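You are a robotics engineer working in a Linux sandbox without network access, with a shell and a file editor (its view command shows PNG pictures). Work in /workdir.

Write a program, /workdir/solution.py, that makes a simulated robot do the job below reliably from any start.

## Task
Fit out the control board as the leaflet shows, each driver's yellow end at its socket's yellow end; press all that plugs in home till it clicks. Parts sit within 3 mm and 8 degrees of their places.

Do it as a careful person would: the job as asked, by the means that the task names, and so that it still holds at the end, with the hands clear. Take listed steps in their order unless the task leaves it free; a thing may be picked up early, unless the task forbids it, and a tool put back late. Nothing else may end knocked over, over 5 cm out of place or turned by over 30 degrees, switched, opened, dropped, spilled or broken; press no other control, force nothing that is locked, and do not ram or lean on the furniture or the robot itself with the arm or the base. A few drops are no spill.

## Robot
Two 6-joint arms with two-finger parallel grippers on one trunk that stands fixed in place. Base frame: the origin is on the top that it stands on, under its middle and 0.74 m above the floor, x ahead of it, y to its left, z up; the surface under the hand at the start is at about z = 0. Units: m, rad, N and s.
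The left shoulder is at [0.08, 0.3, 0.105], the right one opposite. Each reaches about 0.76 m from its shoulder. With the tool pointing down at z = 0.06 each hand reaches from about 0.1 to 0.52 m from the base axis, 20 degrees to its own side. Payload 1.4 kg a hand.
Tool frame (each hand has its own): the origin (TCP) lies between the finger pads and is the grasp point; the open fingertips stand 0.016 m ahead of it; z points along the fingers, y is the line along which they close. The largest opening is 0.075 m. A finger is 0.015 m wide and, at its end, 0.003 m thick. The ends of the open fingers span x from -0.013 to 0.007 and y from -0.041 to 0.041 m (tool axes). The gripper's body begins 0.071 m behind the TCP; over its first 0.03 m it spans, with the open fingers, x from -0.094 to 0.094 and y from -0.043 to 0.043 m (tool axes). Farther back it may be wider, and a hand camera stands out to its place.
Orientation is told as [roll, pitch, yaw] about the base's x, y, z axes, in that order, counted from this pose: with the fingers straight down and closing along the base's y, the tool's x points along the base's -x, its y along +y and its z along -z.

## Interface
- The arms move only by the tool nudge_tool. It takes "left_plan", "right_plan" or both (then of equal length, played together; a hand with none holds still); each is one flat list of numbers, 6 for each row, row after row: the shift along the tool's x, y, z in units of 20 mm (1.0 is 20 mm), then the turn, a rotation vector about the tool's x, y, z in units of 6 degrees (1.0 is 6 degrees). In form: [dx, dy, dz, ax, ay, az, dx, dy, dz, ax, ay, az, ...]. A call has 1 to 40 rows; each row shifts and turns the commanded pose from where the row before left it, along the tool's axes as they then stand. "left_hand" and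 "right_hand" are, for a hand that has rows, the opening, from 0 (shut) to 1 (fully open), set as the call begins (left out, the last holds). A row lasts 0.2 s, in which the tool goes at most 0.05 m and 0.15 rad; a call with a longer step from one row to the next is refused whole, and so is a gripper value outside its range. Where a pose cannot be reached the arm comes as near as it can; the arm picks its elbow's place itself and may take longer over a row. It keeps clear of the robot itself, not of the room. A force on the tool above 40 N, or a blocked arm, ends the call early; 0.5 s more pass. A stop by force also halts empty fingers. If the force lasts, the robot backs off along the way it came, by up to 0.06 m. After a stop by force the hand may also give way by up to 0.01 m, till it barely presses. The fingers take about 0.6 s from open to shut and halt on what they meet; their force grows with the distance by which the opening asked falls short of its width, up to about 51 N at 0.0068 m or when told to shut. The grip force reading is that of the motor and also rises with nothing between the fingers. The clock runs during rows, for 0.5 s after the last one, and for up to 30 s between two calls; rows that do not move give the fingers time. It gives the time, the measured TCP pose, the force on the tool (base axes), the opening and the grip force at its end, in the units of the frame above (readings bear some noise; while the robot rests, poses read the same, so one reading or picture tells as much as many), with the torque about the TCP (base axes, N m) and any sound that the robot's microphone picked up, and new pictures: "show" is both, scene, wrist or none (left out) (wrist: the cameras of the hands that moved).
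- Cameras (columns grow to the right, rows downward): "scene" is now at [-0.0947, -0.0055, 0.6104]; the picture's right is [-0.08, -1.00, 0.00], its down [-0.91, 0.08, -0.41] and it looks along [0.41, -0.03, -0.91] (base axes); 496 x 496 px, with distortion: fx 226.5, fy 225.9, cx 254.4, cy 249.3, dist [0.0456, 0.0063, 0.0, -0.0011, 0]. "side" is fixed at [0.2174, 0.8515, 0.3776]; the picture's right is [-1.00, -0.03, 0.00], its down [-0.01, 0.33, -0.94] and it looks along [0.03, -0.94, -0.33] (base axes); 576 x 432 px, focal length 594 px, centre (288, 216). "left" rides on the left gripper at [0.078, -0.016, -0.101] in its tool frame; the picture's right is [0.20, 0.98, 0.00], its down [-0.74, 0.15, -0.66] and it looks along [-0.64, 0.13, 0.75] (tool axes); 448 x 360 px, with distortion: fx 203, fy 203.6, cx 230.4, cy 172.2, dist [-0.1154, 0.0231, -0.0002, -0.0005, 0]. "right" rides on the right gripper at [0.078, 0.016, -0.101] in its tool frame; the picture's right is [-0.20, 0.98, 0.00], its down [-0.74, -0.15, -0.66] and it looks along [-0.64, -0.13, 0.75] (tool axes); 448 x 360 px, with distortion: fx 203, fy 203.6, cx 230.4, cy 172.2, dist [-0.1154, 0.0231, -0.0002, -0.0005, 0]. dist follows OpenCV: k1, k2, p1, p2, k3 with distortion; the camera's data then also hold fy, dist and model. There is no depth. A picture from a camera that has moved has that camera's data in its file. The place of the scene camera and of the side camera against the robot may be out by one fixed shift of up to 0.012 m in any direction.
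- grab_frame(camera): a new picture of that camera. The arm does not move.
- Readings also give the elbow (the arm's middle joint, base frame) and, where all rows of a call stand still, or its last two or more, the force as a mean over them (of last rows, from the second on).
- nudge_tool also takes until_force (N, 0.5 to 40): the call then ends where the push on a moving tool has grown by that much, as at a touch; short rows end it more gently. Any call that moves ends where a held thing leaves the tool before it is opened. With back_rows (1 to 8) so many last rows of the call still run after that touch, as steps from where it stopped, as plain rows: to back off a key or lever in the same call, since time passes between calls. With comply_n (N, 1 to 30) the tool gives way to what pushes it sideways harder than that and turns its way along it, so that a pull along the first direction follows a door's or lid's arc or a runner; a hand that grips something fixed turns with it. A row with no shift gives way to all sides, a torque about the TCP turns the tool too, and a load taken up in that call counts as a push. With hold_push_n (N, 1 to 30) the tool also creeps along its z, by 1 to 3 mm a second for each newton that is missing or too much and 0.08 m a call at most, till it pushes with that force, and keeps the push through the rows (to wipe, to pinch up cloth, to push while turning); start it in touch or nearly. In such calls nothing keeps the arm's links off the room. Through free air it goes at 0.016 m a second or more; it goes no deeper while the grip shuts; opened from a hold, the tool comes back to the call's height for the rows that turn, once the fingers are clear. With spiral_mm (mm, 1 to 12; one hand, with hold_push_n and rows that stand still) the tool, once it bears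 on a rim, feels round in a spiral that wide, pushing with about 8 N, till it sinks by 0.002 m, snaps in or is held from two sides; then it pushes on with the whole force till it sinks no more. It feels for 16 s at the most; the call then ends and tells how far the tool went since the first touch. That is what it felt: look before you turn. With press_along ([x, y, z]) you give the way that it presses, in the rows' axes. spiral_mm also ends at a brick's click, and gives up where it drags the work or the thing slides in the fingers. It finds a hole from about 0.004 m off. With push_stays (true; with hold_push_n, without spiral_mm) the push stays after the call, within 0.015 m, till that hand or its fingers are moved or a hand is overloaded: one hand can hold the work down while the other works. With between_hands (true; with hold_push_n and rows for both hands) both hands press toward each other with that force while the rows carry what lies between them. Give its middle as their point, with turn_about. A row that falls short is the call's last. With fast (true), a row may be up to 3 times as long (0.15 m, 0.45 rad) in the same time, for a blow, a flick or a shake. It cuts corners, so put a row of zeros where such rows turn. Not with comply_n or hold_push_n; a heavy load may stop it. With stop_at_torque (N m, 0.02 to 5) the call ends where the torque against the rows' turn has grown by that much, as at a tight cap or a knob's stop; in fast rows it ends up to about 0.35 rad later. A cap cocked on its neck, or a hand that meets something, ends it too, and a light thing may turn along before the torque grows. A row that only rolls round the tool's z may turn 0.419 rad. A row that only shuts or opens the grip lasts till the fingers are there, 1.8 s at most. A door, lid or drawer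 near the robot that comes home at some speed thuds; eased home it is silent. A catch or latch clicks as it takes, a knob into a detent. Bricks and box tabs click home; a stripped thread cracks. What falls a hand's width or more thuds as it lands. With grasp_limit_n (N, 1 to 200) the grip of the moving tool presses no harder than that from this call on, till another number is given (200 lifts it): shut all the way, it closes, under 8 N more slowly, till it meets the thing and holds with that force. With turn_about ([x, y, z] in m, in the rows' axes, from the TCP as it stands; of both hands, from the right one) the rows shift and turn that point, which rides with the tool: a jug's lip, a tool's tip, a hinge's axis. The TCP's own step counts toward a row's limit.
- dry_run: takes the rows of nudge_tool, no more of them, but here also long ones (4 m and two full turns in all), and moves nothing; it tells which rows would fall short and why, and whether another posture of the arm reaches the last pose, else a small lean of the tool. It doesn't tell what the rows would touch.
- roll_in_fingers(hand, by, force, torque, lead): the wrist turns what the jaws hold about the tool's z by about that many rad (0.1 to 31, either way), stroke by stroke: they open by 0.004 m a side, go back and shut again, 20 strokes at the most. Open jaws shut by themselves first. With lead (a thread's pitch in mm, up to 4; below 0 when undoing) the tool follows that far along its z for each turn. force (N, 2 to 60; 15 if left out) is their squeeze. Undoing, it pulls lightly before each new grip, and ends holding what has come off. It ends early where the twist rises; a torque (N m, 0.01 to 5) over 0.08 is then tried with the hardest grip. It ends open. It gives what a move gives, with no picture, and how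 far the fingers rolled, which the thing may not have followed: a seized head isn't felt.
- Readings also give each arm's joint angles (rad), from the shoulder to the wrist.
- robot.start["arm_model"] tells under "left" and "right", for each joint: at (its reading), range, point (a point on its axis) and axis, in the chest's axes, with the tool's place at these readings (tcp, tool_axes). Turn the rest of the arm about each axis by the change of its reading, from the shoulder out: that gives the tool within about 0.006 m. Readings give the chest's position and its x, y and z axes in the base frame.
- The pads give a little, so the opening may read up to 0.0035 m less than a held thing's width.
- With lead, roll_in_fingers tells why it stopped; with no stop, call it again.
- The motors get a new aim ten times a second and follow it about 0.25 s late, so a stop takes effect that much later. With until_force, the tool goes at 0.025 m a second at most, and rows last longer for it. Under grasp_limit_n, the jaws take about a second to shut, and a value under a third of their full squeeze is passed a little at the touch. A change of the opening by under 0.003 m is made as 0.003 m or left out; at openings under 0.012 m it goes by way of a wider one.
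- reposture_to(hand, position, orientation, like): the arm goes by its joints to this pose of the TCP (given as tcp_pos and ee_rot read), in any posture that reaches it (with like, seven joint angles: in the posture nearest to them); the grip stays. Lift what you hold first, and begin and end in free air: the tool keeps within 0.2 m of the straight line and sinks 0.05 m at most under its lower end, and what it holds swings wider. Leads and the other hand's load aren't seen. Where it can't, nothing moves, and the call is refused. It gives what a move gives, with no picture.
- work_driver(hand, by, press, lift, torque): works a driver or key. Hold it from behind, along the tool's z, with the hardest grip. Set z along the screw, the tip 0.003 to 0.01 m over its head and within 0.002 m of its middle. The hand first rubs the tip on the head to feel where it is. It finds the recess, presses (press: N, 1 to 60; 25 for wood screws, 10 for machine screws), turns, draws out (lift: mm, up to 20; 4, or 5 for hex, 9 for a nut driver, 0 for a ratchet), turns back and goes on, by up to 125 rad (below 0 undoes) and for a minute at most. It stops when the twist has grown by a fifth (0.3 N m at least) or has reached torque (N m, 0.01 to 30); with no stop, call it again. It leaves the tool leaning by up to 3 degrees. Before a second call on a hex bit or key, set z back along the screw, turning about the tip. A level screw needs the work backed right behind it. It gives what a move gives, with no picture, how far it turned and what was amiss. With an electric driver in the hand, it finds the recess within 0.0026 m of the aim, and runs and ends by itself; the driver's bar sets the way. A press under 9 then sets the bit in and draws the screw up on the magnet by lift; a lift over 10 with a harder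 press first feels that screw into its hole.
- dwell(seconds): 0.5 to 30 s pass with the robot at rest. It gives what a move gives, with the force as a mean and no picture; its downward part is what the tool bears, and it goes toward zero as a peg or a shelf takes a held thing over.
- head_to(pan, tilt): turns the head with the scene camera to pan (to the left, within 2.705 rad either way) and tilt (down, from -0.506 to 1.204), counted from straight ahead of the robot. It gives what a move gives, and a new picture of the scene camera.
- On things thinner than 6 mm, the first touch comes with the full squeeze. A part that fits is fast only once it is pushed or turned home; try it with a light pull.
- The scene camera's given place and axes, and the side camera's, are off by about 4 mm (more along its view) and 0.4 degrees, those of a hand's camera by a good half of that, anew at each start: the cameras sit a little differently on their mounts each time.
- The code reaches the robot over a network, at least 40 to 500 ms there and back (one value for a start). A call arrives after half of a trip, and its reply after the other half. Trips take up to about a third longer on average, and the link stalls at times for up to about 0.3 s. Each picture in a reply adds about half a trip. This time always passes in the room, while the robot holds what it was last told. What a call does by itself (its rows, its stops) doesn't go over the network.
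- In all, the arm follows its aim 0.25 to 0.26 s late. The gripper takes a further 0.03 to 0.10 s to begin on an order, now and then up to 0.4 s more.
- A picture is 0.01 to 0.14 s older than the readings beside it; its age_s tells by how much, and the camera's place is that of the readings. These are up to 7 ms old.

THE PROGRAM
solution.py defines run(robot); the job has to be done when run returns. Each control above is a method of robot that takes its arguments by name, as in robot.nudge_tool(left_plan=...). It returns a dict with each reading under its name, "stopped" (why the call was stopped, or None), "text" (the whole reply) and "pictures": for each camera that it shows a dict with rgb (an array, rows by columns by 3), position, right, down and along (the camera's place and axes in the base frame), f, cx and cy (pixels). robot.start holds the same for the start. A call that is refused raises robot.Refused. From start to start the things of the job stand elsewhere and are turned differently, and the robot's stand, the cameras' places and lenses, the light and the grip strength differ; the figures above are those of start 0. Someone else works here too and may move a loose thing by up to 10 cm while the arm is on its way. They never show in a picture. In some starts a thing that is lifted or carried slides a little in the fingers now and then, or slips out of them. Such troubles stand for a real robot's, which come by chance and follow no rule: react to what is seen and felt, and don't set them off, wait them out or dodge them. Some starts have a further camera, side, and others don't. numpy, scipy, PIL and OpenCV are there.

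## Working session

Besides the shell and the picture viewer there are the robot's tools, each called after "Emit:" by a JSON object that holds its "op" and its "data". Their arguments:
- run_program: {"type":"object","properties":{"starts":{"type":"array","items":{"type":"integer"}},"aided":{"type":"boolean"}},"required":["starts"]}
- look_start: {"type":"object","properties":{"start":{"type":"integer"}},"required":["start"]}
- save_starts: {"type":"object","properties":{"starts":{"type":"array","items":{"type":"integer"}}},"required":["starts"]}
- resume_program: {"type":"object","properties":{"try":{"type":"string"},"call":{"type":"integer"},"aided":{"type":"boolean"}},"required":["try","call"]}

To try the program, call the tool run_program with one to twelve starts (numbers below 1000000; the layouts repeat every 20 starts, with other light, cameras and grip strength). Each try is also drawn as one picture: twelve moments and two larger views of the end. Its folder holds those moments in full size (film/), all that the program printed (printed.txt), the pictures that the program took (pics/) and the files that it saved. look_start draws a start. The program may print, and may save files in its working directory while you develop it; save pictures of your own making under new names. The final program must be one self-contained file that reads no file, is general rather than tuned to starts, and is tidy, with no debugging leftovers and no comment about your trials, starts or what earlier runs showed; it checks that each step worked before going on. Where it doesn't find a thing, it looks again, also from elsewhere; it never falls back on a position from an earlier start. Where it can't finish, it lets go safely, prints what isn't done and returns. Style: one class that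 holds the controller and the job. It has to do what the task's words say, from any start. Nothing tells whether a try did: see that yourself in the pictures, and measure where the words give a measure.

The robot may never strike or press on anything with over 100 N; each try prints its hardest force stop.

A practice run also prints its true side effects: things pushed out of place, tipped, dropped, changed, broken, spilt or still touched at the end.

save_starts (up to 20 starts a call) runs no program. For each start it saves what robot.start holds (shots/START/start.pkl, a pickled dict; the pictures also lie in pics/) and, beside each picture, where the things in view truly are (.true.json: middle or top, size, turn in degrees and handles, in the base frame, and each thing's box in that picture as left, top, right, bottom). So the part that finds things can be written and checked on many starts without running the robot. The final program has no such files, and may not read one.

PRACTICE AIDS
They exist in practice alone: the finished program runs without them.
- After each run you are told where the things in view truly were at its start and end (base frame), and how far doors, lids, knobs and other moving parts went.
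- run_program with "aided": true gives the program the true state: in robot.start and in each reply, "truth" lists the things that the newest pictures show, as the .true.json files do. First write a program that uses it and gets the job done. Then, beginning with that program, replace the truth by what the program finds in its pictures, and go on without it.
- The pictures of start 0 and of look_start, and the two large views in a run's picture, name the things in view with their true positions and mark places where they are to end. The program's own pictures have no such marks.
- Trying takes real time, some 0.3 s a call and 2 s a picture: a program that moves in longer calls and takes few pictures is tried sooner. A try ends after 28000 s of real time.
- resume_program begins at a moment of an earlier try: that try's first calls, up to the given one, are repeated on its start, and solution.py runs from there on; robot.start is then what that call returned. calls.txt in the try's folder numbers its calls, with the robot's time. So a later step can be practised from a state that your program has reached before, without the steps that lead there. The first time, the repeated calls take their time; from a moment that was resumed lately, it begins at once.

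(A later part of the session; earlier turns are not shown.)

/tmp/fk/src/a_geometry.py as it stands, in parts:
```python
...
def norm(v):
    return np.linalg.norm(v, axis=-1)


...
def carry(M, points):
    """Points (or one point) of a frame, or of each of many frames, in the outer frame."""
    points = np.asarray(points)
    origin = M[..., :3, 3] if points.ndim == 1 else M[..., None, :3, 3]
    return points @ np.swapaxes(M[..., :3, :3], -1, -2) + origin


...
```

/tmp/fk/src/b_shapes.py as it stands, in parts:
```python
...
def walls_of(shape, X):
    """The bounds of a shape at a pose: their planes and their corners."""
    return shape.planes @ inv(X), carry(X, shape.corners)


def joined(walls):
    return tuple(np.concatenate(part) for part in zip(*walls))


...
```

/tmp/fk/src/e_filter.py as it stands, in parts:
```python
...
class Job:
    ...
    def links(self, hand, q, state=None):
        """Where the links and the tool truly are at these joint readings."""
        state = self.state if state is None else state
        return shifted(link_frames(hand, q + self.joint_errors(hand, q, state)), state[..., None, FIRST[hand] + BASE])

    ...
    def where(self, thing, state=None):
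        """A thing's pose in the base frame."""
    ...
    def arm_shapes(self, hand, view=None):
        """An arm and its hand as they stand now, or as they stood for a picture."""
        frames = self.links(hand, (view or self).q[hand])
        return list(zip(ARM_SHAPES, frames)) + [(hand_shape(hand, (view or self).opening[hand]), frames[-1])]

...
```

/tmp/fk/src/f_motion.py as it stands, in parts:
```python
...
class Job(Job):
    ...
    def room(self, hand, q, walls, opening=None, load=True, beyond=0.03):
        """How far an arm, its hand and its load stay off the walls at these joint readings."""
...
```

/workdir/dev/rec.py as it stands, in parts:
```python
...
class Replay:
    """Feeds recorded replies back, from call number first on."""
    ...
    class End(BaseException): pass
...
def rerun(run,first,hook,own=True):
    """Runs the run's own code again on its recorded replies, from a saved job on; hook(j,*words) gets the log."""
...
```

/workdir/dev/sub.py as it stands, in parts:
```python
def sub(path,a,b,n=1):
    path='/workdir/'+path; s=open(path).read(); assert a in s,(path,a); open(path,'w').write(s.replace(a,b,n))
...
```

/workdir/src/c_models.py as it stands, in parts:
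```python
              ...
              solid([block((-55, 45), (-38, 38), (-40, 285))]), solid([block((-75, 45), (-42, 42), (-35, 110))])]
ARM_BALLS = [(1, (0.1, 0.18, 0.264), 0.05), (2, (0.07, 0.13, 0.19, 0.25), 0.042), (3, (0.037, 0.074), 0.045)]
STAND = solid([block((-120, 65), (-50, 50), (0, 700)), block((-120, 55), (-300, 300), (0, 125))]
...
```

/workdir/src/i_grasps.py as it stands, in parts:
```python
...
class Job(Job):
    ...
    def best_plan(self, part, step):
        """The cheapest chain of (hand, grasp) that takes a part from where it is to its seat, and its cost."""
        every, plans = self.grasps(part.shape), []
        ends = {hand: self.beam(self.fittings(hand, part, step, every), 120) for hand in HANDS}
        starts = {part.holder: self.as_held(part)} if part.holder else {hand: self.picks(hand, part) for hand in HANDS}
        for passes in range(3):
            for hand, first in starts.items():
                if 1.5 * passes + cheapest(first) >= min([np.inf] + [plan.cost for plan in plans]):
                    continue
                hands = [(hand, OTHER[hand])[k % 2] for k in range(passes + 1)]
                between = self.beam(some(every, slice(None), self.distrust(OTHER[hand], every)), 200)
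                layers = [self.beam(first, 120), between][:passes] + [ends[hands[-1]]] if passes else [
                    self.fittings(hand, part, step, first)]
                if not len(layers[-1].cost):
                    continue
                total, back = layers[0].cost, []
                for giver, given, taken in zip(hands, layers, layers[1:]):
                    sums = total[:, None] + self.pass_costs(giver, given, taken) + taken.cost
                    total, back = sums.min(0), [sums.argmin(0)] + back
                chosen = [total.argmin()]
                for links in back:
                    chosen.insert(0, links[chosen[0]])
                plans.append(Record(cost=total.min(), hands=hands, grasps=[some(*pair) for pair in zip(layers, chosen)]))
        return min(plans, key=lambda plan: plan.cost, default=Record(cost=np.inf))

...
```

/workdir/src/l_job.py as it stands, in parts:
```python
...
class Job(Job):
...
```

Emit:
{"op": "run_program", "data": {"starts": [21,24,25,27,29,30,32,33,35,37,38,39]}}

```text
start 21: the program ran to its end; ended at 630 s after 330 calls; force stops 0; side effects: none; picture: runs/022_start21/film.png
truly, at the start (base frame, m): control board middle [0.366, -0.05, 0.03], turned 10.0 degrees; fan bridge middle [0.517, -0.367, 0.025], turned -51.0 degrees; axis driver module middle [0.248, 0.265, 0.011], turned -176.0 degrees; axis driver module middle [0.519, 0.347, 0.011], turned 53.0 degrees; axis driver module middle [0.362, 0.16, 0.017], turned 169.0 degrees; axis driver module middle [0.468, 0.123, 0.008], turned -74.0 degrees; extruder driver module middle [0.552, 0.167, 0.012], turned 4.0 degrees; blade fuse middle [0.374, -0.261, 0.011], turned -104.0 degrees; blade fuse middle [0.356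, -0.421, 0.011], turned -20.0 degrees; blade fuse middle [0.29, -0.202, 0.011], turned -179.0 degrees; bed relay middle [0.482, 0.25, 0.023], turned 22.0 degrees; radio card middle [0.452, 0.204, 0.033], turned -84.0 degrees; memory stick middle [0.337, -0.382, 0.02], turned -89.0 degrees; parts board middle [0.394, -0.302, 0.01], turned -89.0 degrees; parts board middle [0.387, 0.253, 0.01], turned -84.0 degrees; leaflet middle [0.668, -0.016, 0.133], turned -86.0 degrees
truly, at the end (base frame, m): control board middle [0.366, -0.05, 0.03], turned 10.0 degrees; fan bridge middle [0.517, -0.367, 0.025], turned -51.0 degrees; axis driver module middle [0.29, -0.036, 0.056], turned 10.0 degrees; axis driver module middle [0.312, 0.085, 0.011], turned -30.0 degrees; axis driver module middle [0.326, -0.03, 0.056], turned 9.0 degrees; axis driver module middle [0.468, 0.123, 0.008], turned -74.0 degrees; extruder driver module middle [0.552, 0.167, 0.012], turned 4.0 degrees; blade fuse middle [0.374, -0.261, 0.011], turned -104.0 degrees; blade fuse middle [0.356, -0.421, 0.011], turned -20.0 degrees; blade fuse middle [0.29, -0.202, 0.011], turned -179.0 degrees; bed relay middle [0.482, 0.25, 0.023], turned 25.0 degrees; radio card middle [0.452, 0.204, 0.033], turned -84.0 degrees; memory stick middle [0.337, -0.382, 0.02], turned -89.0 degrees; parts board middle [0.394, -0.302, 0.01], turned -89.0 degrees; parts board middle [0.387, 0.253, 0.01], turned -84.0 degrees
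the left hand finds no clear way
the left hand finds no clear way
the left hand finds no clear way
the left hand finds no clear way
the left hand finds no clear way
the left hand finds no clear way
the left hand finds no clear way
the left hand finds no clear way
the left hand finds no clear way
the left hand finds no clear way
the left hand finds no clear way
the left hand finds no clear way
the left hand finds no clear way
the left hand finds no clear way
the left hand finds no clear way
the right hand finds no clear way
the left hand finds no clear way
the left hand finds no clear way
the left hand finds no clear way
the left hand finds no clear way
the right hand finds no clear way
the left hand finds no clear way
the right hand finds no clear way
cut short
cpu 171 s, 237 MB

start 24: the program ran to its end; ended at 2430 s after 1507 calls; force stops 0; side effects: none; picture: runs/022_start24/film.png
truly, at the start (base frame, m): control board middle [0.236, 0.016, 0.03], turned -7.0 degrees; fan bridge middle [0.357, -0.262, 0.029], turned -89.0 degrees; axis driver module middle [0.125, 0.368, 0.008], turned 17.0 degrees; axis driver module middle [0.409, 0.281, 0.017], turned -121.0 degrees; axis driver module middle [0.356, 0.408, 0.017], turned -79.0 degrees; axis driver module middle [0.226, 0.406, 0.017], turned -37.0 degrees; extruder driver module middle [0.348, 0.2, 0.016], turned -76.0 degrees; blade fuse middle [0.176, -0.218, 0.007], turned 171.0 degrees; blade fuse middle [0.427, -0.168, 0.007], turned 0.0 degrees; blade fuse middle [0.275, -0.219, 0.011], turned 176.0 degrees; bed relay middle [0.229, 0.269, 0.023], turned 112.0 degrees; radio card middle [0.36, 0.251, 0.033], turned -88.0 degrees; memory stick middle [0.246, -0.343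, 0.02], turned -89.0 degrees; parts board middle [0.298, 0.304, 0.01], turned -88.0 degrees; parts board middle [0.302, -0.263, 0.01], turned -89.0 degrees; leaflet middle [0.574, 0.045, 0.133], turned -90.0 degrees
truly, at the end (base frame, m): control board middle [0.236, 0.016, 0.03], turned -7.0 degrees; fan bridge middle [0.239, 0.042, 0.066], turned 173.0 degrees; axis driver module middle [0.239, 0.041, 0.056], turned -7.0 degrees; axis driver module middle [0.203, 0.046, 0.056], turned -7.0 degrees; axis driver module middle [0.167, 0.05, 0.056], turned -7.0 degrees; axis driver module middle [0.275, 0.037, 0.056], turned -7.0 degrees; extruder driver module middle [0.31, 0.033, 0.056], turned -7.0 degrees; blade fuse middle [0.144, -0.017, 0.056], turned -7.0 degrees; blade fuse middle [0.175, -0.021, 0.056], turned -6.0 degrees; blade fuse middle [0.207, -0.025, 0.056], turned -7.0 degrees; bed relay middle [0.253, -0.029, 0.062], turned 173.0 degrees; radio card middle [0.302, -0.035, 0.065], turned 174.0 degrees; memory stick middle [0.313, -0.095, 0.022], turned 173.0 degrees; parts board middle [0.298, 0.304, 0.01], turned -88.0 degrees; parts board middle [0.303, -0.263, 0.01], turned -89.0 degrees
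the right hand is held off the driver
the right hand finds no clear way
the right hand finds no clear way
the right hand is held off the driver
the hands find no place to meet
the fuse is not where it was
no hand can take the fuse
the right hand finds no clear way
the right hand finds no clear way
the right hand finds no clear way
the right hand finds no clear way
the hands find no place to meet
the right hand finds no clear way
the right hand finds no clear way
the right hand finds no clear way
the hands find no place to meet
the right hand finds no clear way
the right hand finds no clear way
the left hand is held off the fuse
the left hand is held off the fuse
All parts are fitted.
cpu 380 s, 267 MB

start 25: the program ran to its end; ended at 1766 s after 1116 calls; force stops 0; side effects: none; picture: runs/022_start25/film.png
truly, at the start (base frame, m): control board middle [0.302, 0.039, 0.03], turned 109.0 degrees; fan bridge middle [0.453, -0.35, 0.02], turned 78.0 degrees; axis driver module middle [0.233, 0.43, 0.011], turned 97.0 degrees; axis driver module middle [0.215, 0.326, 0.01], turned 158.0 degrees; axis driver module middle [0.459, 0.275, 0.017], turned -97.0 degrees; axis driver module middle [0.309, 0.294, 0.017], turned -164.0 degrees; extruder driver module middle [0.242, 0.231, 0.017], turned -60.0 degrees; blade fuse middle [0.342, -0.174, 0.011], turned 105.0 degrees; blade fuse middle [0.236, -0.248, 0.011], turned 11.0 degrees; blade fuse middle [0.244, -0.208, 0.011], turned -20.0 degrees; bed relay middle [0.392, 0.387, 0.023], turned 144.0 degrees; radio card middle [0.405, 0.25, 0.033], turned -90.0 degrees; memory stick middle [0.286, -0.343, 0.02], turned -88.0 degrees; parts board middle [0.345, 0.305, 0.01], turned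 -90.0 degrees; parts board middle [0.341, -0.261, 0.01], turned -88.0 degrees; leaflet middle [0.623, 0.045, 0.133], turned -92.0 degrees
truly, at the end (base frame, m): control board middle [0.303, 0.04, 0.03], turned 109.0 degrees; fan bridge middle [0.278, 0.031, 0.066], turned -71.0 degrees; axis driver module middle [0.301, -0.037, 0.056], turned 109.0 degrees; axis driver module middle [0.29, -0.003, 0.056], turned 109.0 degrees; axis driver module middle [0.279, 0.031, 0.056], turned 109.0 degrees; axis driver module middle [0.267, 0.065, 0.056], turned 109.0 degrees; extruder driver module middle [0.256, 0.1, 0.056], turned 109.0 degrees; blade fuse middle [0.372, -0.03, 0.056], turned -72.0 degrees; blade fuse middle [0.362, 0.0, 0.056], turned -71.0 degrees; blade fuse middle [0.352, 0.031, 0.056], turned 109.0 degrees; bed relay middle [0.337, 0.074, 0.062], turned -72.0 degrees; radio card middle [0.321, 0.122, 0.065], turned -71.0 degrees; memory stick middle [0.371, 0.158, 0.022], turned -70.0 degrees; parts board middle [0.347, 0.304, 0.01], turned -90.0 degrees; parts board middle [0.342, -0.261, 0.01], turned -88.0 degrees
the left hand finds no clear way
the left hand finds no clear way
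the left hand is held off the driver
the right hand finds no clear way
the left hand finds no clear way
the right hand finds no clear way
the right hand finds no clear way
the right hand finds no clear way
the right hand finds no clear way
the right hand finds no clear way
All parts are fitted.
cpu 256 s, 215 MB

start 27: the program ran to its end; ended at 1938 s after 1198 calls; force stops 0; side effects: none; picture: runs/022_start27/film.png
truly, at the start (base frame, m): control board middle [0.359, -0.001, 0.03], turned -177.0 degrees; fan bridge middle [0.503, -0.27, 0.025], turned 75.0 degrees; axis driver module middle [0.235, 0.266, 0.008], turned -172.0 degrees; axis driver module middle [0.405, 0.227, 0.017], turned 28.0 degrees; axis driver module middle [0.404, 0.178, 0.017], turned 146.0 degrees; axis driver module middle [0.382, 0.373, 0.011], turned 132.0 degrees; extruder driver module middle [0.282, 0.155, 0.017], turned 37.0 degrees; blade fuse middle [0.307, -0.201, 0.011], turned -121.0 degrees; blade fuse middle [0.413, -0.363, 0.011], turned 33.0 degrees; blade fuse middle [0.281, -0.165, 0.002], turned -47.0 degrees; bed relay middle [0.532, 0.251, 0.018], turned 13.0 degrees; radio card middle [0.453, 0.196, 0.033], turned -92.0 degrees; memory stick middle [0.345, -0.384, 0.02], turned -89.0 degrees; parts board middle [0.402, -0.302, 0.01], turned -89.0 degrees; parts board middle [0.395, 0.253, 0.01], turned -92.0 degrees; leaflet middle [0.675, 0.016, 0.133], turned -91.0 degrees
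truly, at the end (base frame, m): control board middle [0.359, -0.001, 0.03], turned -177.0 degrees; fan bridge middle [0.503, -0.27, 0.025], turned 75.0 degrees; axis driver module middle [0.316, -0.12, 0.008], turned -88.0 degrees; axis driver module middle [0.396, -0.026, 0.056], turned -177.0 degrees; axis driver module middle [0.324, -0.029, 0.056], turned -177.0 degrees; axis driver module middle [0.36, -0.027, 0.056], turned -177.0 degrees; extruder driver module middle [0.288, -0.03, 0.055], turned -177.0 degrees; blade fuse middle [0.445, 0.047, 0.056], turned -177.0 degrees; blade fuse middle [0.413, 0.045, 0.056], turned -177.0 degrees; blade fuse middle [0.381, 0.043, 0.056], turned 4.0 degrees; bed relay middle [0.533, 0.251, 0.018], turned 13.0 degrees; radio card middle [0.453, 0.196, 0.033], turned -92.0 degrees; memory stick middle [0.345, -0.384, 0.02], turned -89.0 degrees; parts board middle [0.395, 0.253, 0.01], turned -92.0 degrees; parts board middle [0.402, -0.302, 0.01], turned -89.0 degrees; leaflet middle [0.675, 0.016, 0.133], turned -91.0 degrees
the right hand finds no clear way
the right hand finds no clear way
the right hand finds no clear way
the right hand finds no clear way
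the right hand finds no clear way
the right hand finds no clear way
the right hand finds no clear way
the right hand finds no clear way
the right hand finds no clear way
the right hand finds no clear way
the right hand finds no clear way
the right hand finds no clear way
the right hand finds no clear way
the right hand finds no clear way
the left hand is held off the driver
the driver sits askew in the fingers
the right hand is held off the driver
the right hand finds no clear way
the right hand finds no clear way
the right hand finds no clear way
the right hand finds no clear way
the left hand finds no clear way
the left hand finds no clear way
cut short
cpu 306 s, 231 MB

start 29: the program ran to its end; ended at 557 s after 200 calls; force stops 0; side effects: none; picture: runs/022_start29/film.png
truly, at the start (base frame, m): control board middle [0.385, 0.16, 0.03], turned 89.0 degrees; fan bridge middle [0.456, -0.211, 0.019], turned 72.0 degrees; axis driver module middle [0.243, 0.496, 0.017], turned -86.0 degrees; axis driver module middle [0.187, 0.406, 0.008], turned -120.0 degrees; axis driver module middle [0.37, 0.435, 0.017], turned 48.0 degrees; axis driver module middle [0.488, 0.397, 0.011], turned -2.0 degrees; extruder driver module middle [0.449, 0.361, 0.017], turned 18.0 degrees; blade fuse middle [0.298, -0.032, 0.011], turned 102.0 degrees; blade fuse middle [0.216, -0.135, 0.002], turned 62.0 degrees; blade fuse middle [0.228, -0.08, 0.011], turned 152.0 degrees; bed relay middle [0.377, 0.484, 0.023], turned 13.0 degrees; radio card middle [0.404, 0.355, 0.033], turned -91.0 degrees; memory stick middle [0.293, -0.225, 0.02], turned -88.0 degrees; parts board middle [0.348, -0.143, 0.01], turned -88.0 degrees; parts board middle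 [0.345, 0.411, 0.01], turned -91.0 degrees
truly, at the end (base frame, m): control board middle [0.385, 0.16, 0.03], turned 89.0 degrees; fan bridge middle [0.456, -0.211, 0.019], turned 72.0 degrees; axis driver module middle [0.256, 0.039, 0.008], turned 33.0 degrees; axis driver module middle [0.269, 0.009, 0.008], turned 46.0 degrees; axis driver module middle [0.268, 0.061, 0.013], turned 42.0 degrees; axis driver module middle [0.488, 0.397, 0.011], turned -2.0 degrees; extruder driver module middle [0.449, 0.36, 0.017], turned 18.0 degrees; blade fuse middle [0.298, -0.032, 0.011], turned 102.0 degrees; blade fuse middle [0.216, -0.135, 0.002], turned 62.0 degrees; blade fuse middle [0.228, -0.08, 0.011], turned 152.0 degrees; bed relay middle [0.377, 0.484, 0.023], turned 6.0 degrees; radio card middle [0.404, 0.355, 0.033], turned -91.0 degrees; memory stick middle [0.293, -0.225, 0.02], turned -88.0 degrees; parts board middle [0.348, -0.143, 0.01], turned -88.0 degrees; parts board middle [0.345, 0.411, 0.01], turned -91.0 degrees; leaflet middle [0.625, 0.22, 0.133], turned -90.0 degrees
the left hand finds no clear way
the left hand finds no clear way
the left hand finds no clear way
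the left hand finds no clear way
the left hand finds no clear way
the left hand finds no clear way
the left hand finds no clear way
the left hand finds no clear way
the left hand finds no clear way
the left hand finds no clear way
the left hand finds no clear way
the left hand finds no clear way
the left hand finds no clear way
the left hand finds no clear way
the left hand finds no clear way
the left hand finds no clear way
the left hand finds no clear way
the left hand finds no clear way
the left hand finds no clear way
the left hand finds no clear way
the left hand finds no clear way
the left hand finds no clear way
the left hand finds no clear way
cut short
cpu 210 s, 274 MB

start 30: the program ran to its end; ended at 558 s after 262 calls; force stops 0; side effects: none; picture: runs/022_start30/film.png
truly, at the start (base frame, m): control board middle [0.365, -0.015, 0.03], turned -90.0 degrees; fan bridge middle [0.371, -0.183, 0.025], turned 179.0 degrees; axis driver module middle [0.215, 0.338, 0.013], turned 120.0 degrees; axis driver module middle [0.237, 0.159, 0.017], turned -177.0 degrees; axis driver module middle [0.357, 0.352, 0.017], turned -58.0 degrees; axis driver module middle [0.483, 0.186, 0.01], turned -23.0 degrees; extruder driver module middle [0.373, 0.272, 0.017], turned -22.0 degrees; blade fuse middle [0.267, -0.252, 0.011], turned -54.0 degrees; blade fuse middle [0.359, -0.269, 0.011], turned -172.0 degrees; blade fuse middle [0.319, -0.242, 0.011], turned -149.0 degrees; bed relay middle [0.359, 0.203, 0.023], turned -75.0 degrees; radio card middle [0.405, 0.2, 0.033], turned -90.0 degrees; memory stick middle [0.287, -0.385, 0.02], turned -90.0 degrees; parts board middle [0.345, 0.255, 0.01], turned -90.0 degrees; parts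 board middle [0.345, -0.305, 0.01], turned -90.0 degrees; leaflet middle [0.62, -0.009, 0.133], turned -89.0 degrees
truly, at the end (base frame, m): control board middle [0.365, -0.015, 0.03], turned -90.0 degrees; fan bridge middle [0.371, -0.183, 0.025], turned 179.0 degrees; axis driver module middle [0.391, 0.057, 0.055], turned -90.0 degrees; axis driver module middle [0.185, -0.132, 0.011], turned -175.0 degrees; axis driver module middle [0.226, 0.046, 0.008], turned 165.0 degrees; axis driver module middle [0.483, 0.186, 0.01], turned -23.0 degrees; extruder driver module middle [0.373, 0.272, 0.017], turned -22.0 degrees; blade fuse middle [0.267, -0.252, 0.011], turned -54.0 degrees; blade fuse middle [0.359, -0.269, 0.011], turned -172.0 degrees; blade fuse middle [0.319, -0.242, 0.011], turned -149.0 degrees; bed relay middle [0.359, 0.203, 0.023], turned -69.0 degrees; radio card middle [0.405, 0.2, 0.033], turned -90.0 degrees; memory stick middle [0.287, -0.385, 0.02], turned -90.0 degrees; parts board middle [0.345, -0.305, 0.01], turned -90.0 degrees; parts board middle [0.345, 0.255, 0.01], turned -90.0 degrees
the left hand finds no clear way
the left hand finds no clear way
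the right hand finds no clear way
the right hand finds no clear way
the left hand finds no clear way
the left hand finds no clear way
the left hand finds no clear way
the left hand finds no clear way
the left hand finds no clear way
the left hand finds no clear way
the left hand finds no clear way
the left hand finds no clear way
the left hand finds no clear way
the left hand finds no clear way
the left hand finds no clear way
the left hand finds no clear way
the left hand finds no clear way
the left hand finds no clear way
the left hand finds no clear way
the left hand finds no clear way
the left hand finds no clear way
the right hand finds no clear way
the left hand finds no clear way
cut short
cpu 197 s, 258 MB

start 32: the program crashed; ended at 2344 s after 1381 calls; force stops 0; side effects: none; picture: runs/022_start32/film.png
truly, at the start (base frame, m): control board middle [0.338, -0.081, 0.03], turned 89.0 degrees; fan bridge middle [0.428, -0.411, 0.029], turned 110.0 degrees; axis driver module middle [0.256, 0.229, 0.017], turned 78.0 degrees; axis driver module middle [0.273, 0.318, 0.008], turned -40.0 degrees; axis driver module middle [0.218, 0.144, 0.011], turned -161.0 degrees; axis driver module middle [0.385, 0.208, 0.017], turned 138.0 degrees; extruder driver module middle [0.345, 0.299, 0.017], turned 133.0 degrees; blade fuse middle [0.223, -0.323, 0.002], turned -155.0 degrees; blade fuse middle [0.319, -0.373, 0.011], turned -123.0 degrees; blade fuse middle [0.335, -0.267, 0.011], turned -178.0 degrees; bed relay middle [0.446, 0.306, 0.023], turned 65.0 degrees; radio card middle [0.408, 0.151, 0.033], turned -87.0 degrees; memory stick middle [0.298, -0.441, 0.02], turned -96.0 degrees; parts board middle [0.364, -0.367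, 0.01], turned -96.0 degrees; parts board middle [0.346, 0.203, 0.01], turned -87.0 degrees; leaflet middle [0.619, -0.073, 0.133], turned -90.0 degrees
truly, at the end (base frame, m): control board middle [0.338, -0.081, 0.03], turned 89.0 degrees; fan bridge middle [0.428, -0.411, 0.029], turned 110.0 degrees; axis driver module middle [0.312, -0.117, 0.056], turned 89.0 degrees; axis driver module middle [0.313, -0.045, 0.056], turned 89.0 degrees; axis driver module middle [0.311, -0.153, 0.056], turned 89.0 degrees; axis driver module middle [0.312, -0.081, 0.056], turned 89.0 degrees; extruder driver module middle [0.313, -0.009, 0.055], turned 89.0 degrees; blade fuse middle [0.38, -0.17, 0.056], turned -91.0 degrees; blade fuse middle [0.38, -0.138, 0.056], turned -92.0 degrees; blade fuse middle [0.383, -0.106, 0.06], turned -91.0 degrees; bed relay middle [0.446, 0.305, 0.023], turned 65.0 degrees; radio card middle [0.408, 0.15, 0.033], turned -87.0 degrees; memory stick middle [0.296, -0.457, 0.018], turned 167.0 degrees; leaflet middle [0.619, -0.073, 0.133], turned -90.0 degrees; parts board middle [0.364, -0.367, 0.01], turned -96.0 degrees; parts board middle [0.346, 0.203, 0.01], turned -87.0 degrees
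the left hand is held off the driver
the left hand is held off the driver
the right hand is held off the fuse
the right hand is held off the fuse
the fuse sits askew in the fingers
the green fuse is not found
the left hand is held off the fuse
the left hand is held off the fuse
the left hand has missed the fuse
the fuse has slipped out of the fingers
the right hand has missed the fuse
the right hand is held off the fuse
the fuse sits askew in the fingers
Traceback (most recent call last):
  File "solution.py", line 19, in run
    try: j.work()
         ~~~~~~^^
  File "/workdir/runs/022_start32/src/l_job.py", line 91, in work
    self.fit(step)
    ~~~~~~~~^^^^^^
  File "solution.py", line 13, in fit_saved
    save(j,f'job_{robot.n}.pkl'); j.log('STEP',step.name); fit(step)
                                                           ~~~^^^^^^
  File "/workdir/runs/022_start32/src/l_job.py", line 80, in fit
    setbacks += not self.attempt(self.advance, step)
                    ~~~~~~~~~~~~^^^^^^^^^^^^^^^^^^^^
  File "/workdir/runs/022_start32/src/l_job.py", line 62, in attempt
    action(*arguments)
    ~~~~~~^^^^^^^^^^^^
  File "/workdir/runs/022_start32/src/l_job.py", line 44, in advance
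    plan = self.best_plan(part, step)
  File "/workdir/runs/022_start32/src/i_grasps.py", line 155, in best_plan
    hands = [(hand, OTHER[hand])[k % 2] for k in range(passes + 1)]
                    ~~~~~^^^^^^
KeyError: 'board'

start 33: the program ran to its end; ended at 1250 s after 574 calls; force stops 0; side effects: cb driver4 is still touched; picture: runs/022_start33/film.png
truly, at the start (base frame, m): control board middle [0.397, 0.116, 0.03], turned -166.0 degrees; fan bridge middle [0.515, -0.23, 0.029], turned -85.0 degrees; axis driver module middle [0.255, 0.361, 0.011], turned -162.0 degrees; axis driver module middle [0.471, 0.344, 0.017], turned 37.0 degrees; axis driver module middle [0.377, 0.321, 0.017], turned 10.0 degrees; axis driver module middle [0.423, 0.382, 0.017], turned -61.0 degrees; extruder driver module middle [0.381, 0.476, 0.011], turned 59.0 degrees; blade fuse middle [0.33, -0.104, 0.011], turned -55.0 degrees; blade fuse middle [0.461, -0.248, 0.011], turned 65.0 degrees; blade fuse middle [0.313, -0.053, 0.002], turned 155.0 degrees; bed relay middle [0.526, 0.437, 0.02], turned 0.0 degrees; radio card middle [0.455, 0.3, 0.033], turned -90.0 degrees; memory stick middle [0.349, -0.297, 0.02], turned -86.0 degrees; parts board middle [0.395, 0.355, 0.01], turned -90.0 degrees; parts board middle [0.401, -0.213, 0.01], turned -86.0 degrees; leaflet middle [0.676, 0.102, 0.133], turned -89.0 degrees
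truly, at the end (base frame, m): control board middle [0.397, 0.116, 0.03], turned -167.0 degrees; fan bridge middle [0.515, -0.23, 0.029], turned -85.0 degrees; axis driver module middle [0.403, 0.091, 0.055], turned -166.0 degrees; axis driver module middle [0.276, -0.017, 0.008], turned 88.0 degrees; axis driver module middle [0.438, 0.1, 0.056], turned -167.0 degrees; axis driver module middle [0.368, 0.083, 0.056], turned -167.0 degrees; extruder driver module middle [0.339, -0.068, 0.209], turned 14.0 degrees; blade fuse middle [0.33, -0.104, 0.011], turned -55.0 degrees; blade fuse middle [0.461, -0.248, 0.011], turned 65.0 degrees; blade fuse middle [0.313, -0.053, 0.002], turned 155.0 degrees; bed relay middle [0.526, 0.437, 0.02], turned 0.0 degrees; radio card middle [0.455, 0.3, 0.033], turned -90.0 degrees; memory stick middle [0.349, -0.297, 0.02], turned -86.0 degrees; parts board middle [0.395, 0.355, 0.01], turned -90.0 degrees; parts board middle [0.401, -0.213, 0.01], turned -86.0 degrees; leaflet middle [0.676, 0.102, 0.133], turned -89.0 degrees
the hands find no place to meet
the left hand has missed the driver
the left hand has missed the driver
the left hand finds no clear way
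the left hand finds no clear way
the left hand finds no clear way
the left hand finds no clear way
the hands find no place to meet
the left hand finds no clear way
the left hand finds no clear way
the left hand finds no clear way
the left hand finds no clear way
the left hand finds no clear way
the left hand finds no clear way
the left hand finds no clear way
the left hand finds no clear way
the left hand finds no clear way
the left hand finds no clear way
the left hand finds no clear way
the left hand finds no clear way
the left hand finds no clear way
the hands find no place to meet
the right hand finds no clear way
cut short
cpu 234 s, 244 MB

start 35: the program ran to its end; ended at 2087 s after 1213 calls; force stops 0; side effects: cb fuse blue is still touched; picture: runs/022_start35/film.png
truly, at the start (base frame, m): control board middle [0.415, 0.035, 0.03], turned -90.0 degrees; fan bridge middle [0.498, -0.344, 0.025], turned -20.0 degrees; axis driver module middle [0.222, 0.375, 0.008], turned -94.0 degrees; axis driver module middle [0.46, 0.208, 0.017], turned -170.0 degrees; axis driver module middle [0.39, 0.212, 0.017], turned 132.0 degrees; axis driver module middle [0.453, 0.285, 0.017], turned -108.0 degrees; extruder driver module middle [0.393, 0.398, 0.017], turned 5.0 degrees; blade fuse middle [0.382, -0.119, 0.002], turned 150.0 degrees; blade fuse middle [0.401, -0.167, 0.011], turned 158.0 degrees; blade fuse middle [0.285, -0.231, 0.011], turned -126.0 degrees; bed relay middle [0.251, 0.269, 0.016], turned 158.0 degrees; radio card middle [0.449, 0.242, 0.033], turned -92.0 degrees; memory stick middle [0.336, -0.342, 0.02], turned -88.0 degrees; parts board middle [0.392, 0.299, 0.01], turned -92.0 degrees; parts board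 middle [0.392, -0.26, 0.01], turned -88.0 degrees; leaflet middle [0.664, 0.01, 0.133], turned -89.0 degrees
truly, at the end (base frame, m): control board middle [0.415, 0.035, 0.03], turned -90.0 degrees; fan bridge middle [0.498, -0.344, 0.025], turned -20.0 degrees; axis driver module middle [0.441, 0.107, 0.056], turned -90.0 degrees; axis driver module middle [0.441, 0.071, 0.056], turned -90.0 degrees; axis driver module middle [0.441, 0.035, 0.056], turned -90.0 degrees; axis driver module middle [0.441, -0.001, 0.056], turned -90.0 degrees; extruder driver module middle [0.441, -0.037, 0.056], turned -90.0 degrees; blade fuse middle [0.371, 0.123, 0.056], turned 90.0 degrees; blade fuse middle [0.289, -0.071, 0.136], turned -89.0 degrees; blade fuse middle [0.285, -0.231, 0.011], turned -126.0 degrees; bed relay middle [0.248, 0.289, 0.016], turned 155.0 degrees; radio card middle [0.449, 0.242, 0.033], turned -92.0 degrees; memory stick middle [0.336, -0.342, 0.02], turned -88.0 degrees; parts board middle [0.392, -0.26, 0.01], turned -88.0 degrees; leaflet middle [0.664, 0.01, 0.133], turned -89.0 degrees; parts board middle [0.392, 0.299, 0.01], turned -92.0 degrees
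the left hand finds no clear way
the left hand finds no clear way
the left hand finds no clear way
the left hand has missed the driver
the left hand finds no clear way
the left hand finds no clear way
the left hand finds no clear way
the driver is not where it was
the hands find no place to meet
the hands find no place to meet
the hands find no place to meet
the left hand finds no clear way
the left hand finds no clear way
the left hand has missed the driver
the left hand is held off the driver
the left hand finds no clear way
the left hand finds no clear way
the right hand has missed the driver
the left hand finds no clear way
the right hand finds no clear way
the right hand finds no clear way
the right hand finds no clear way
the left hand is held off the fuse
cut short
cpu 320 s, 250 MB

start 37: the program ran to its end; ended at 2536 s after 1440 calls; force stops 0; side effects: none; picture: runs/022_start37/film.png
truly, at the start (base frame, m): control board middle [0.315, -0.015, 0.03], turned -90.0 degrees; fan bridge middle [0.371, -0.397, 0.025], turned -121.0 degrees; axis driver module middle [0.143, 0.327, 0.008], turned 64.0 degrees; axis driver module middle [0.167, 0.14, 0.011], turned -136.0 degrees; axis driver module middle [0.339, 0.339, 0.017], turned 138.0 degrees; axis driver module middle [0.381, 0.341, 0.017], turned -149.0 degrees; extruder driver module middle [0.256, 0.277, 0.017], turned -133.0 degrees; blade fuse middle [0.17, -0.166, 0.002], turned -103.0 degrees; blade fuse middle [0.271, -0.383, 0.011], turned 170.0 degrees; blade fuse middle [0.25, -0.216, 0.011], turned -138.0 degrees; bed relay middle [0.453, 0.216, 0.017], turned -15.0 degrees; radio card middle [0.355, 0.2, 0.033], turned -90.0 degrees; memory stick middle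 [0.233, -0.413, 0.02], turned -96.0 degrees; parts board middle [0.295, 0.255, 0.01], turned -90.0 degrees; parts board middle [0.3, -0.34, 0.01], turned -96.0 degrees; leaflet middle [0.577, -0.034, 0.133], turned -89.0 degrees
truly, at the end (base frame, m): control board middle [0.315, -0.015, 0.03], turned -90.0 degrees; fan bridge middle [0.341, -0.015, 0.066], turned 90.0 degrees; axis driver module middle [0.34, -0.051, 0.056], turned -90.0 degrees; axis driver module middle [0.341, 0.057, 0.056], turned -90.0 degrees; axis driver module middle [0.341, 0.021, 0.056], turned -90.0 degrees; axis driver module middle [0.34, -0.015, 0.056], turned -90.0 degrees; extruder driver module middle [0.34, -0.087, 0.056], turned -90.0 degrees; blade fuse middle [0.272, 0.073, 0.056], turned -92.0 degrees; blade fuse middle [0.271, 0.041, 0.056], turned 91.0 degrees; blade fuse middle [0.272, 0.009, 0.056], turned 89.0 degrees; bed relay middle [0.271, -0.037, 0.062], turned 90.0 degrees; radio card middle [0.272, -0.087, 0.065], turned -90.0 degrees; memory stick middle [0.213, -0.105, 0.021], turned -90.0 degrees; parts board middle [0.3, -0.34, 0.01], turned -96.0 degrees; parts board middle [0.295, 0.255, 0.01], turned -90.0 degrees
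the hands find no place to meet
the right hand is held off the driver
the hands find no place to meet
the right hand is held off the driver
the hands find no place to meet
the driver has slipped out of the fingers
the right hand is held off the fuse
the left hand is held off the fuse
the right hand is held off the fuse
the left hand is held off the fuse
the left hand has missed the fuse
the left hand has missed the fuse
the stick sits askew in the fingers
the stick sits askew in the fingers
the right hand is held off the stick
the right hand falls short of its goal
All parts are fitted.
cpu 362 s, 274 MB

start 38: the program ran to its end; ended at 404 s after 120 calls; force stops 0; side effects: cb driver2 is still touched; picture: runs/022_start38/film.png
truly, at the start (base frame, m): control board middle [0.427, 0.086, 0.03], turned -176.0 degrees; fan bridge middle [0.515, -0.214, 0.025], turned -24.0 degrees; axis driver module middle [0.246, 0.448, 0.008], turned -37.0 degrees; axis driver module middle [0.398, 0.318, 0.017], turned 42.0 degrees; axis driver module middle [0.46, 0.474, 0.011], turned 86.0 degrees; axis driver module middle [0.521, 0.341, 0.013], turned 0.0 degrees; extruder driver module middle [0.304, 0.229, 0.01], turned -95.0 degrees; blade fuse middle [0.283, -0.138, 0.011], turned 7.0 degrees; blade fuse middle [0.46, -0.115, 0.011], turned -27.0 degrees; blade fuse middle [0.305, -0.044, 0.002], turned 47.0 degrees; bed relay middle [0.377, 0.45, 0.023], turned 77.0 degrees; radio card middle [0.455, 0.3, 0.033], turned -90.0 degrees; memory stick middle [0.337, -0.285, 0.02], turned -90.0 degrees; parts board middle [0.395, 0.355, 0.01], turned -90.0 degrees; parts board middle [0.395, -0.205, 0.01], turned -90.0 degrees; leaflet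 middle [0.681, 0.109, 0.133], turned -90.0 degrees
truly, at the end (base frame, m): control board middle [0.427, 0.086, 0.03], turned -176.0 degrees; fan bridge middle [0.515, -0.214, 0.025], turned -24.0 degrees; axis driver module middle [0.222, 0.393, 0.008], turned -36.0 degrees; axis driver module middle [0.398, 0.318, 0.017], turned 42.0 degrees; axis driver module middle [0.462, 0.475, 0.048], turned 86.0 degrees; axis driver module middle [0.521, 0.341, 0.013], turned 0.0 degrees; extruder driver module middle [0.304, 0.229, 0.01], turned -95.0 degrees; blade fuse middle [0.283, -0.138, 0.011], turned 7.0 degrees; blade fuse middle [0.46, -0.115, 0.011], turned -27.0 degrees; blade fuse middle [0.305, -0.044, 0.002], turned 47.0 degrees; bed relay middle [0.377, 0.45, 0.023], turned 77.0 degrees; radio card middle [0.455, 0.3, 0.033], turned -90.0 degrees; memory stick middle [0.337, -0.285, 0.02], turned -90.0 degrees; parts board middle [0.395, 0.355, 0.01], turned -90.0 degrees; parts board middle [0.395, -0.205, 0.01], turned -90.0 degrees; leaflet middle [0.681, 0.109, 0.133], turned -90.0 degrees
the left hand finds no clear way
the left hand finds no clear way
the left hand finds no clear way
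the left hand finds no clear way
the left hand finds no clear way
the left hand finds no clear way
the left hand finds no clear way
the left hand finds no clear way
the left hand finds no clear way
the left hand finds no clear way
the left hand finds no clear way
the left hand finds no clear way
the left hand finds no clear way
the left hand finds no clear way
the left hand finds no clear way
the left hand finds no clear way
the left hand finds no clear way
the left hand finds no clear way
the left hand finds no clear way
the left hand finds no clear way
the left hand finds no clear way
the left hand finds no clear way
the left hand finds no clear way
cut short
cpu 198 s, 219 MB

start 39: the program crashed; ended at 711 s after 412 calls; force stops 0; side effects: none; picture: runs/022_start39/film.png
truly, at the start (base frame, m): control board middle [0.281, -0.071, 0.03], turned -36.0 degrees; fan bridge middle [0.392, -0.43, 0.025], turned -57.0 degrees; axis driver module middle [0.183, 0.334, 0.01], turned 98.0 degrees; axis driver module middle [0.247, 0.322, 0.012], turned 90.0 degrees; axis driver module middle [0.386, 0.303, 0.017], turned 149.0 degrees; axis driver module middle [0.184, 0.158, 0.017], turned 175.0 degrees; extruder driver module middle [0.398, 0.193, 0.017], turned 177.0 degrees; blade fuse middle [0.275, -0.328, 0.011], turned 21.0 degrees; blade fuse middle [0.302, -0.271, 0.011], turned -86.0 degrees; blade fuse middle [0.266, -0.28, 0.011], turned 120.0 degrees; bed relay middle [0.244, 0.111, 0.023], turned -87.0 degrees; radio card middle [0.355, 0.15, 0.033], turned -90.0 degrees; parts board middle [0.295, -0.355, 0.01], turned -90.0 degrees; parts board middle [0.295, 0.205, 0.01], turned -90.0 degrees; leaflet middle [0.573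, -0.08, 0.133], turned -89.0 degrees
truly, at the end (base frame, m): control board middle [0.2, -0.056, 0.03], turned -32.0 degrees; fan bridge middle [0.392, -0.43, 0.025], turned -57.0 degrees; axis driver module middle [0.244, -0.05, 0.063], turned -32.0 degrees; axis driver module middle [0.184, -0.015, 0.056], turned -32.0 degrees; axis driver module middle [0.214, -0.034, 0.056], turned -32.0 degrees; axis driver module middle [0.153, 0.005, 0.056], turned -32.0 degrees; extruder driver module middle [0.398, 0.189, 0.017], turned 176.0 degrees; blade fuse middle [0.275, -0.328, 0.011], turned 21.0 degrees; blade fuse middle [0.302, -0.271, 0.011], turned -86.0 degrees; blade fuse middle [0.266, -0.28, 0.011], turned 120.0 degrees; bed relay middle [0.243, 0.109, 0.023], turned -87.0 degrees; radio card middle [0.355, 0.151, 0.033], turned -91.0 degrees; memory stick middle [0.237, -0.435, 0.02], turned -90.0 degrees; parts board middle [0.295, -0.355, 0.01], turned -90.0 degrees; parts board middle [0.295, 0.202, 0.01], turned -91.0 degrees; leaflet middle [0.573, -0.08, 0.133], turned -89.0 degrees
the control board has been moved
the hands find no place to meet
the hands find no place to meet
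Traceback (most recent call last):
  File "solution.py", line 19, in run
    try: j.work()
         ~~~~~~^^
  File "/workdir/runs/022_start39/src/l_job.py", line 91, in work
    self.fit(step)
    ~~~~~~~~^^^^^^
  File "solution.py", line 13, in fit_saved
    save(j,f'job_{robot.n}.pkl'); j.log('STEP',step.name); fit(step)
                                                           ~~~^^^^^^
  File "/workdir/runs/022_start39/src/l_job.py", line 80, in fit
    setbacks += not self.attempt(self.advance, step)
                    ~~~~~~~~~~~~^^^^^^^^^^^^^^^^^^^^
  File "/workdir/runs/022_start39/src/l_job.py", line 62, in attempt
    action(*arguments)
    ~~~~~~^^^^^^^^^^^^
  File "/workdir/runs/022_start39/src/l_job.py", line 44, in advance
    plan = self.best_plan(part, step)
  File "/workdir/runs/022_start39/src/i_grasps.py", line 155, in best_plan
    hands = [(hand, OTHER[hand])[k % 2] for k in range(passes + 1)]
                    ~~~~~^^^^^^
KeyError: 'board'
```

```bash
cd /workdir; cat > dev/t67.py <<'EOF'
# why no clear way: rerun and report end rooms
import sys; run,first=sys.argv[1],int(sys.argv[2])
sys.path.insert(0,'/workdir/dev')
from rec import *
sys.path.insert(0,f'/workdir/runs/{run}/src')
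import l_job,f_motion,traceback
from l_job import *
route=f_motion.Job.route; n=[0]
def parts(j,hand,q):
    o={}
    L=[('table',TABLE,np.eye(4)),('stand',STAND,np.eye(4))]+[('fence',*f) for f in j.fences]+[('arm',*s) for s in j.arm_shapes(OTHER[hand])]+[(t.name,t.shape,j.where(t)) for t in j.things if t.X is not None and t.holder!=hand]
    fr=j.links(hand,q); cam=carry(inv(fr[1])@fr[-1],j.mounts[hand][:3,3]); own=norm(cam-np.clip(cam,0,UPPER_ARM*Z_AXIS))-.07
    for nm,s,X in L:
        r=j.room(hand,q,joined([walls_of(s,X)]))
        if r<min(.024,own-1e-6): o[nm]=round(r*1e3,1)
    o['own']=round(own*1e3,1); return o
def r2(j,hand,goal,*a):
    p=route(j,hand,goal,*a)
    if p is None:
        st=[f.name for f in traceback.extract_stack()][-5:-1]
        if 'viewpoint' not in st:
            print(j.robot.n,hand,st,'\n  from',j.q[hand],parts(j,hand,j.q[hand]),'\n  to',goal,parts(j,hand,goal),flush=True); n[0]+=1
            if n[0]>=int(sys.argv[3]): raise Replay.End('enough')
    return p
f_motion.Job.route=r2
rerun(run,first,lambda *a:None)
EOF
for r in 38 29 30 21 27 33 35 25 24; do echo $r $(grep -a "STEP\|SETBACK" runs/022_start$r/notes.txt | grep -a -B1 "no clear" | grep -a STEP | awk '{print $2}'); done; (python3 dev/t67.py 022_start38 0 3 > /tmp/a.txt 2>&1 &  python3 dev/t67.py 022_start29 0 4 > /tmp/b.txt 2>&1; wait); cat /tmp/a.txt /tmp/b.txt
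```

```text
38 0 112
29 0 157
30 144 244
21 173 263 317
27 0 805 1195
33 331 401 531
35 0 932
25 246 670 1003
24
78 left ['pick', 'take', 'approach', 'travel'] 
  from [0.57 0.39 1.47 0.81 0.5  0.33] {'stand': np.float64(20.8), 'driver': np.float64(15.4), 'own': np.float64(210.9)} 
  to [0.42 0.52 1.14 1.23 0.1  0.42] {'own': np.float64(175.8)}
the left hand finds no clear way
99 left ['attempt', 'advance', 'pass_on', 'travel'] 
  from [ 0.4   0.61  1.04  1.35 -0.26 -1.15] {'own': np.float64(240.4)} 
  to [-1.05  0.24  2.19 -0.83 -0.37 -0.79] {'own': np.float64(320.3)}
the left hand finds no clear way
100 left ['attempt', 'advance', 'set_down', 'travel'] 
  from [ 0.4   0.61  1.04  1.35 -0.26 -1.15] {'own': np.float64(240.4)} 
  to [-0.98  0.16  1.63  1.12  0.1   0.91] {'own': np.float64(174.6)}
replay ends enough
78 left ['pick', 'take', 'approach', 'travel'] 
  from [0.46 0.41 1.47 0.88 0.81 0.59] {'stand': np.float64(20.8), 'own': np.float64(211.8)} 
  to [0.22 0.55 1.09 1.25 0.06 0.29] {'own': np.float64(168.4)}
the left hand finds no clear way
80 left ['pick', 'take', 'approach', 'travel'] 
  from [0.46 0.41 1.47 0.88 0.81 0.6 ] {'stand': np.float64(20.8), 'own': np.float64(212.2)} 
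  to [ 0.12  0.65  0.96  1.54 -0.01  1.77] {'own': np.float64(249.2)}
the left hand finds no clear way
82 left ['pick', 'take', 'approach', 'travel'] 
  from [0.46 0.41 1.47 0.88 0.81 0.59] {'stand': np.float64(20.8), 'own': np.float64(212.1)} 
  to [ 0.19  0.65  0.92  1.51 -0.27 -1.29] {'own': np.float64(245.5)}
the left hand finds no clear way
84 left ['pick', 'take', 'approach', 'travel'] 
  from [0.46 0.41 1.47 0.88 0.81 0.59] {'stand': np.float64(20.8), 'own': np.float64(211.9)} 
  to [ 0.17  0.65  0.94  1.5  -0.27 -1.31] {'own': np.float64(248.2)}
replay ends enough
```

```bash
cd /workdir; python3 - <<'EOF'
import sys; sys.path.insert(0,'/workdir/dev')
from sub import *
sub('src/c_models.py',"(1, (0.1, 0.18, 0.264), 0.05)","(1, (0.15, 0.21, 0.264), 0.05)")
sub('src/i_grasps.py',"if part.holder else {hand: self.picks","if part.holder in HANDS else {hand: self.picks")
EOF
cat dev/notes.sh; for r in 24 25 27 32 33 35 37 39; do echo == $r; grep -a "SETBACK\|blocked\|STOPPED" runs/022_start$r/notes.txt | grep -av "no clear way" | cut -c1-110; done
```

```text
#!/bin/bash
# notes.sh run pattern
grep -a "$2" /workdir/runs/$1/notes.txt | sed 's/np.float64//g; s/\(\.[0-9][0-9]\)[0-9]*/\1/g; s/  */ /g; s/\[ /[/g' | cut -c1-${3:-170}
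== 24
289 108 SETBACK the right hand is held off the driver
881 479 blocked right [  1.64  -3.58 -12.64 -31.14   4.08  -3.38]
881 479 SETBACK the right hand is held off the driver
911 501 SETBACK the hands find no place to meet
1235 735 SETBACK the fuse is not where it was
1304 766 SETBACK no hand can take the fuse
1522 886 SETBACK the hands find no place to meet
1582 921 SETBACK the hands find no place to meet
1672 971 blocked left [  3.49  -2.97 -10.07  20.58   6.02   1.03]
1672 971 SETBACK the left hand is held off the fuse
2173 1326 SETBACK the left hand is held off the fuse
== 25
678 402 SETBACK the left hand is held off the driver
== 27
995 563 SETBACK the left hand is held off the driver
1079 617 SETBACK the driver sits askew in the fingers
1099 627 blocked right [  -1.5    12.43   -4.74   16.67   26.25 -132.85]
1104 631 blocked right [  -5.76   14.83   -7.11   15.79   17.63 -137.41]
1109 635 blocked right [  -5.76   40.8   -15.58   26.17   12.95 -175.56]
1109 635 SETBACK the right hand is held off the driver
== 32
281 105 blocked left [ -6.1   -0.11 -10.07  14.01  22.12  -3.52]
281 105 SETBACK the left hand is held off the driver
665 417 blocked left [ -0.66  -0.54 -11.58   0.13  13.36  -0.4 ]
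665 417 SETBACK the left hand is held off the driver
886 583 SETBACK the right hand is held off the fuse
904 599 blocked right [ -4.02   8.11 -19.09  25.52  30.14   6.89]
904 599 SETBACK the right hand is held off the fuse
1131 763 SETBACK the fuse sits askew in the fingers
1406 879 SETBACK the green fuse is not found
1592 956 blocked left [ -4.12  -1.22 -10.37   9.48  18.01  -0.88]
1592 956 SETBACK the left hand is held off the fuse
1613 975 SETBACK the left hand is held off the fuse
1689 1023 SETBACK the left hand has missed the fuse
1841 1117 SETBACK the fuse has slipped out of the fingers
2188 1280 SETBACK the right hand has missed the fuse
2218 1301 SETBACK the right hand is held off the fuse
2269 1331 SETBACK the fuse sits askew in the fingers
== 33
345 116 SETBACK the hands find no place to meet
429 164 SETBACK the left hand has missed the driver
473 188 SETBACK the left hand has missed the driver
591 247 SETBACK the hands find no place to meet
978 425 SETBACK the hands find no place to meet
== 35
443 199 SETBACK the left hand has missed the driver
719 367 SETBACK the driver is not where it was
746 387 SETBACK the hands find no place to meet
746 388 SETBACK the hands find no place to meet
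746 389 SETBACK the hands find no place to meet
965 501 SETBACK the left hand has missed the driver
996 521 blocked left [  4.61 -26.25  -7.69 -14.92   1.8   48.91]
996 521 SETBACK the left hand is held off the driver
1551 879 SETBACK the right hand has missed the driver
2087 1213 blocked left [  1.01  -1.73 -10.37  23.2   10.21  -2.74]
2087 1213 SETBACK the left hand is held off the fuse
== 37
369 161 SETBACK the hands find no place to meet
548 275 blocked right [-5.86  3.27 -9.03 -5.37 20.9  22.9 ]
548 275 SETBACK the right hand is held off the driver
559 279 SETBACK the hands find no place to meet
690 366 SETBACK the right hand is held off the driver
738 397 SETBACK the hands find no place to meet
744 399 SETBACK the driver has slipped out of the fingers
1167 625 blocked right [ -0.3   -6.26 -11.16 -15.73   2.06   8.81]
1167 625 SETBACK the right hand is held off the fuse
1202 644 blocked left [ -0.01   1.94 -11.69  13.6   -3.12   3.52]
1202 644 SETBACK the left hand is held off the fuse
1235 664 blocked right [ -2.58  -8.38 -10.46 -30.68  11.19   5.26]
1235 664 SETBACK the right hand is held off the fuse
1313 715 SETBACK the left hand is held off the fuse
1589 896 SETBACK the left hand has missed the fuse
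1626 921 SETBACK the left hand has missed the fuse
2123 1222 SETBACK the stick sits askew in the fingers
2238 1279 SETBACK the stick sits askew in the fingers
2279 1295 blocked right [  48.72   -3.29  -47.28  709.33 -659.59  737.53]
2286 1300 blocked right [   11.69    -4.19   -84.68   693.7  -1023.51  1085.04]
2286 1300 SETBACK the right hand is held off the stick
2313 1309 SETBACK the right hand falls short of its goal
== 39
249 79 SETBACK the control board has been moved
379 177 SETBACK the hands find no place to meet
379 178 SETBACK the hands find no place to meet
```

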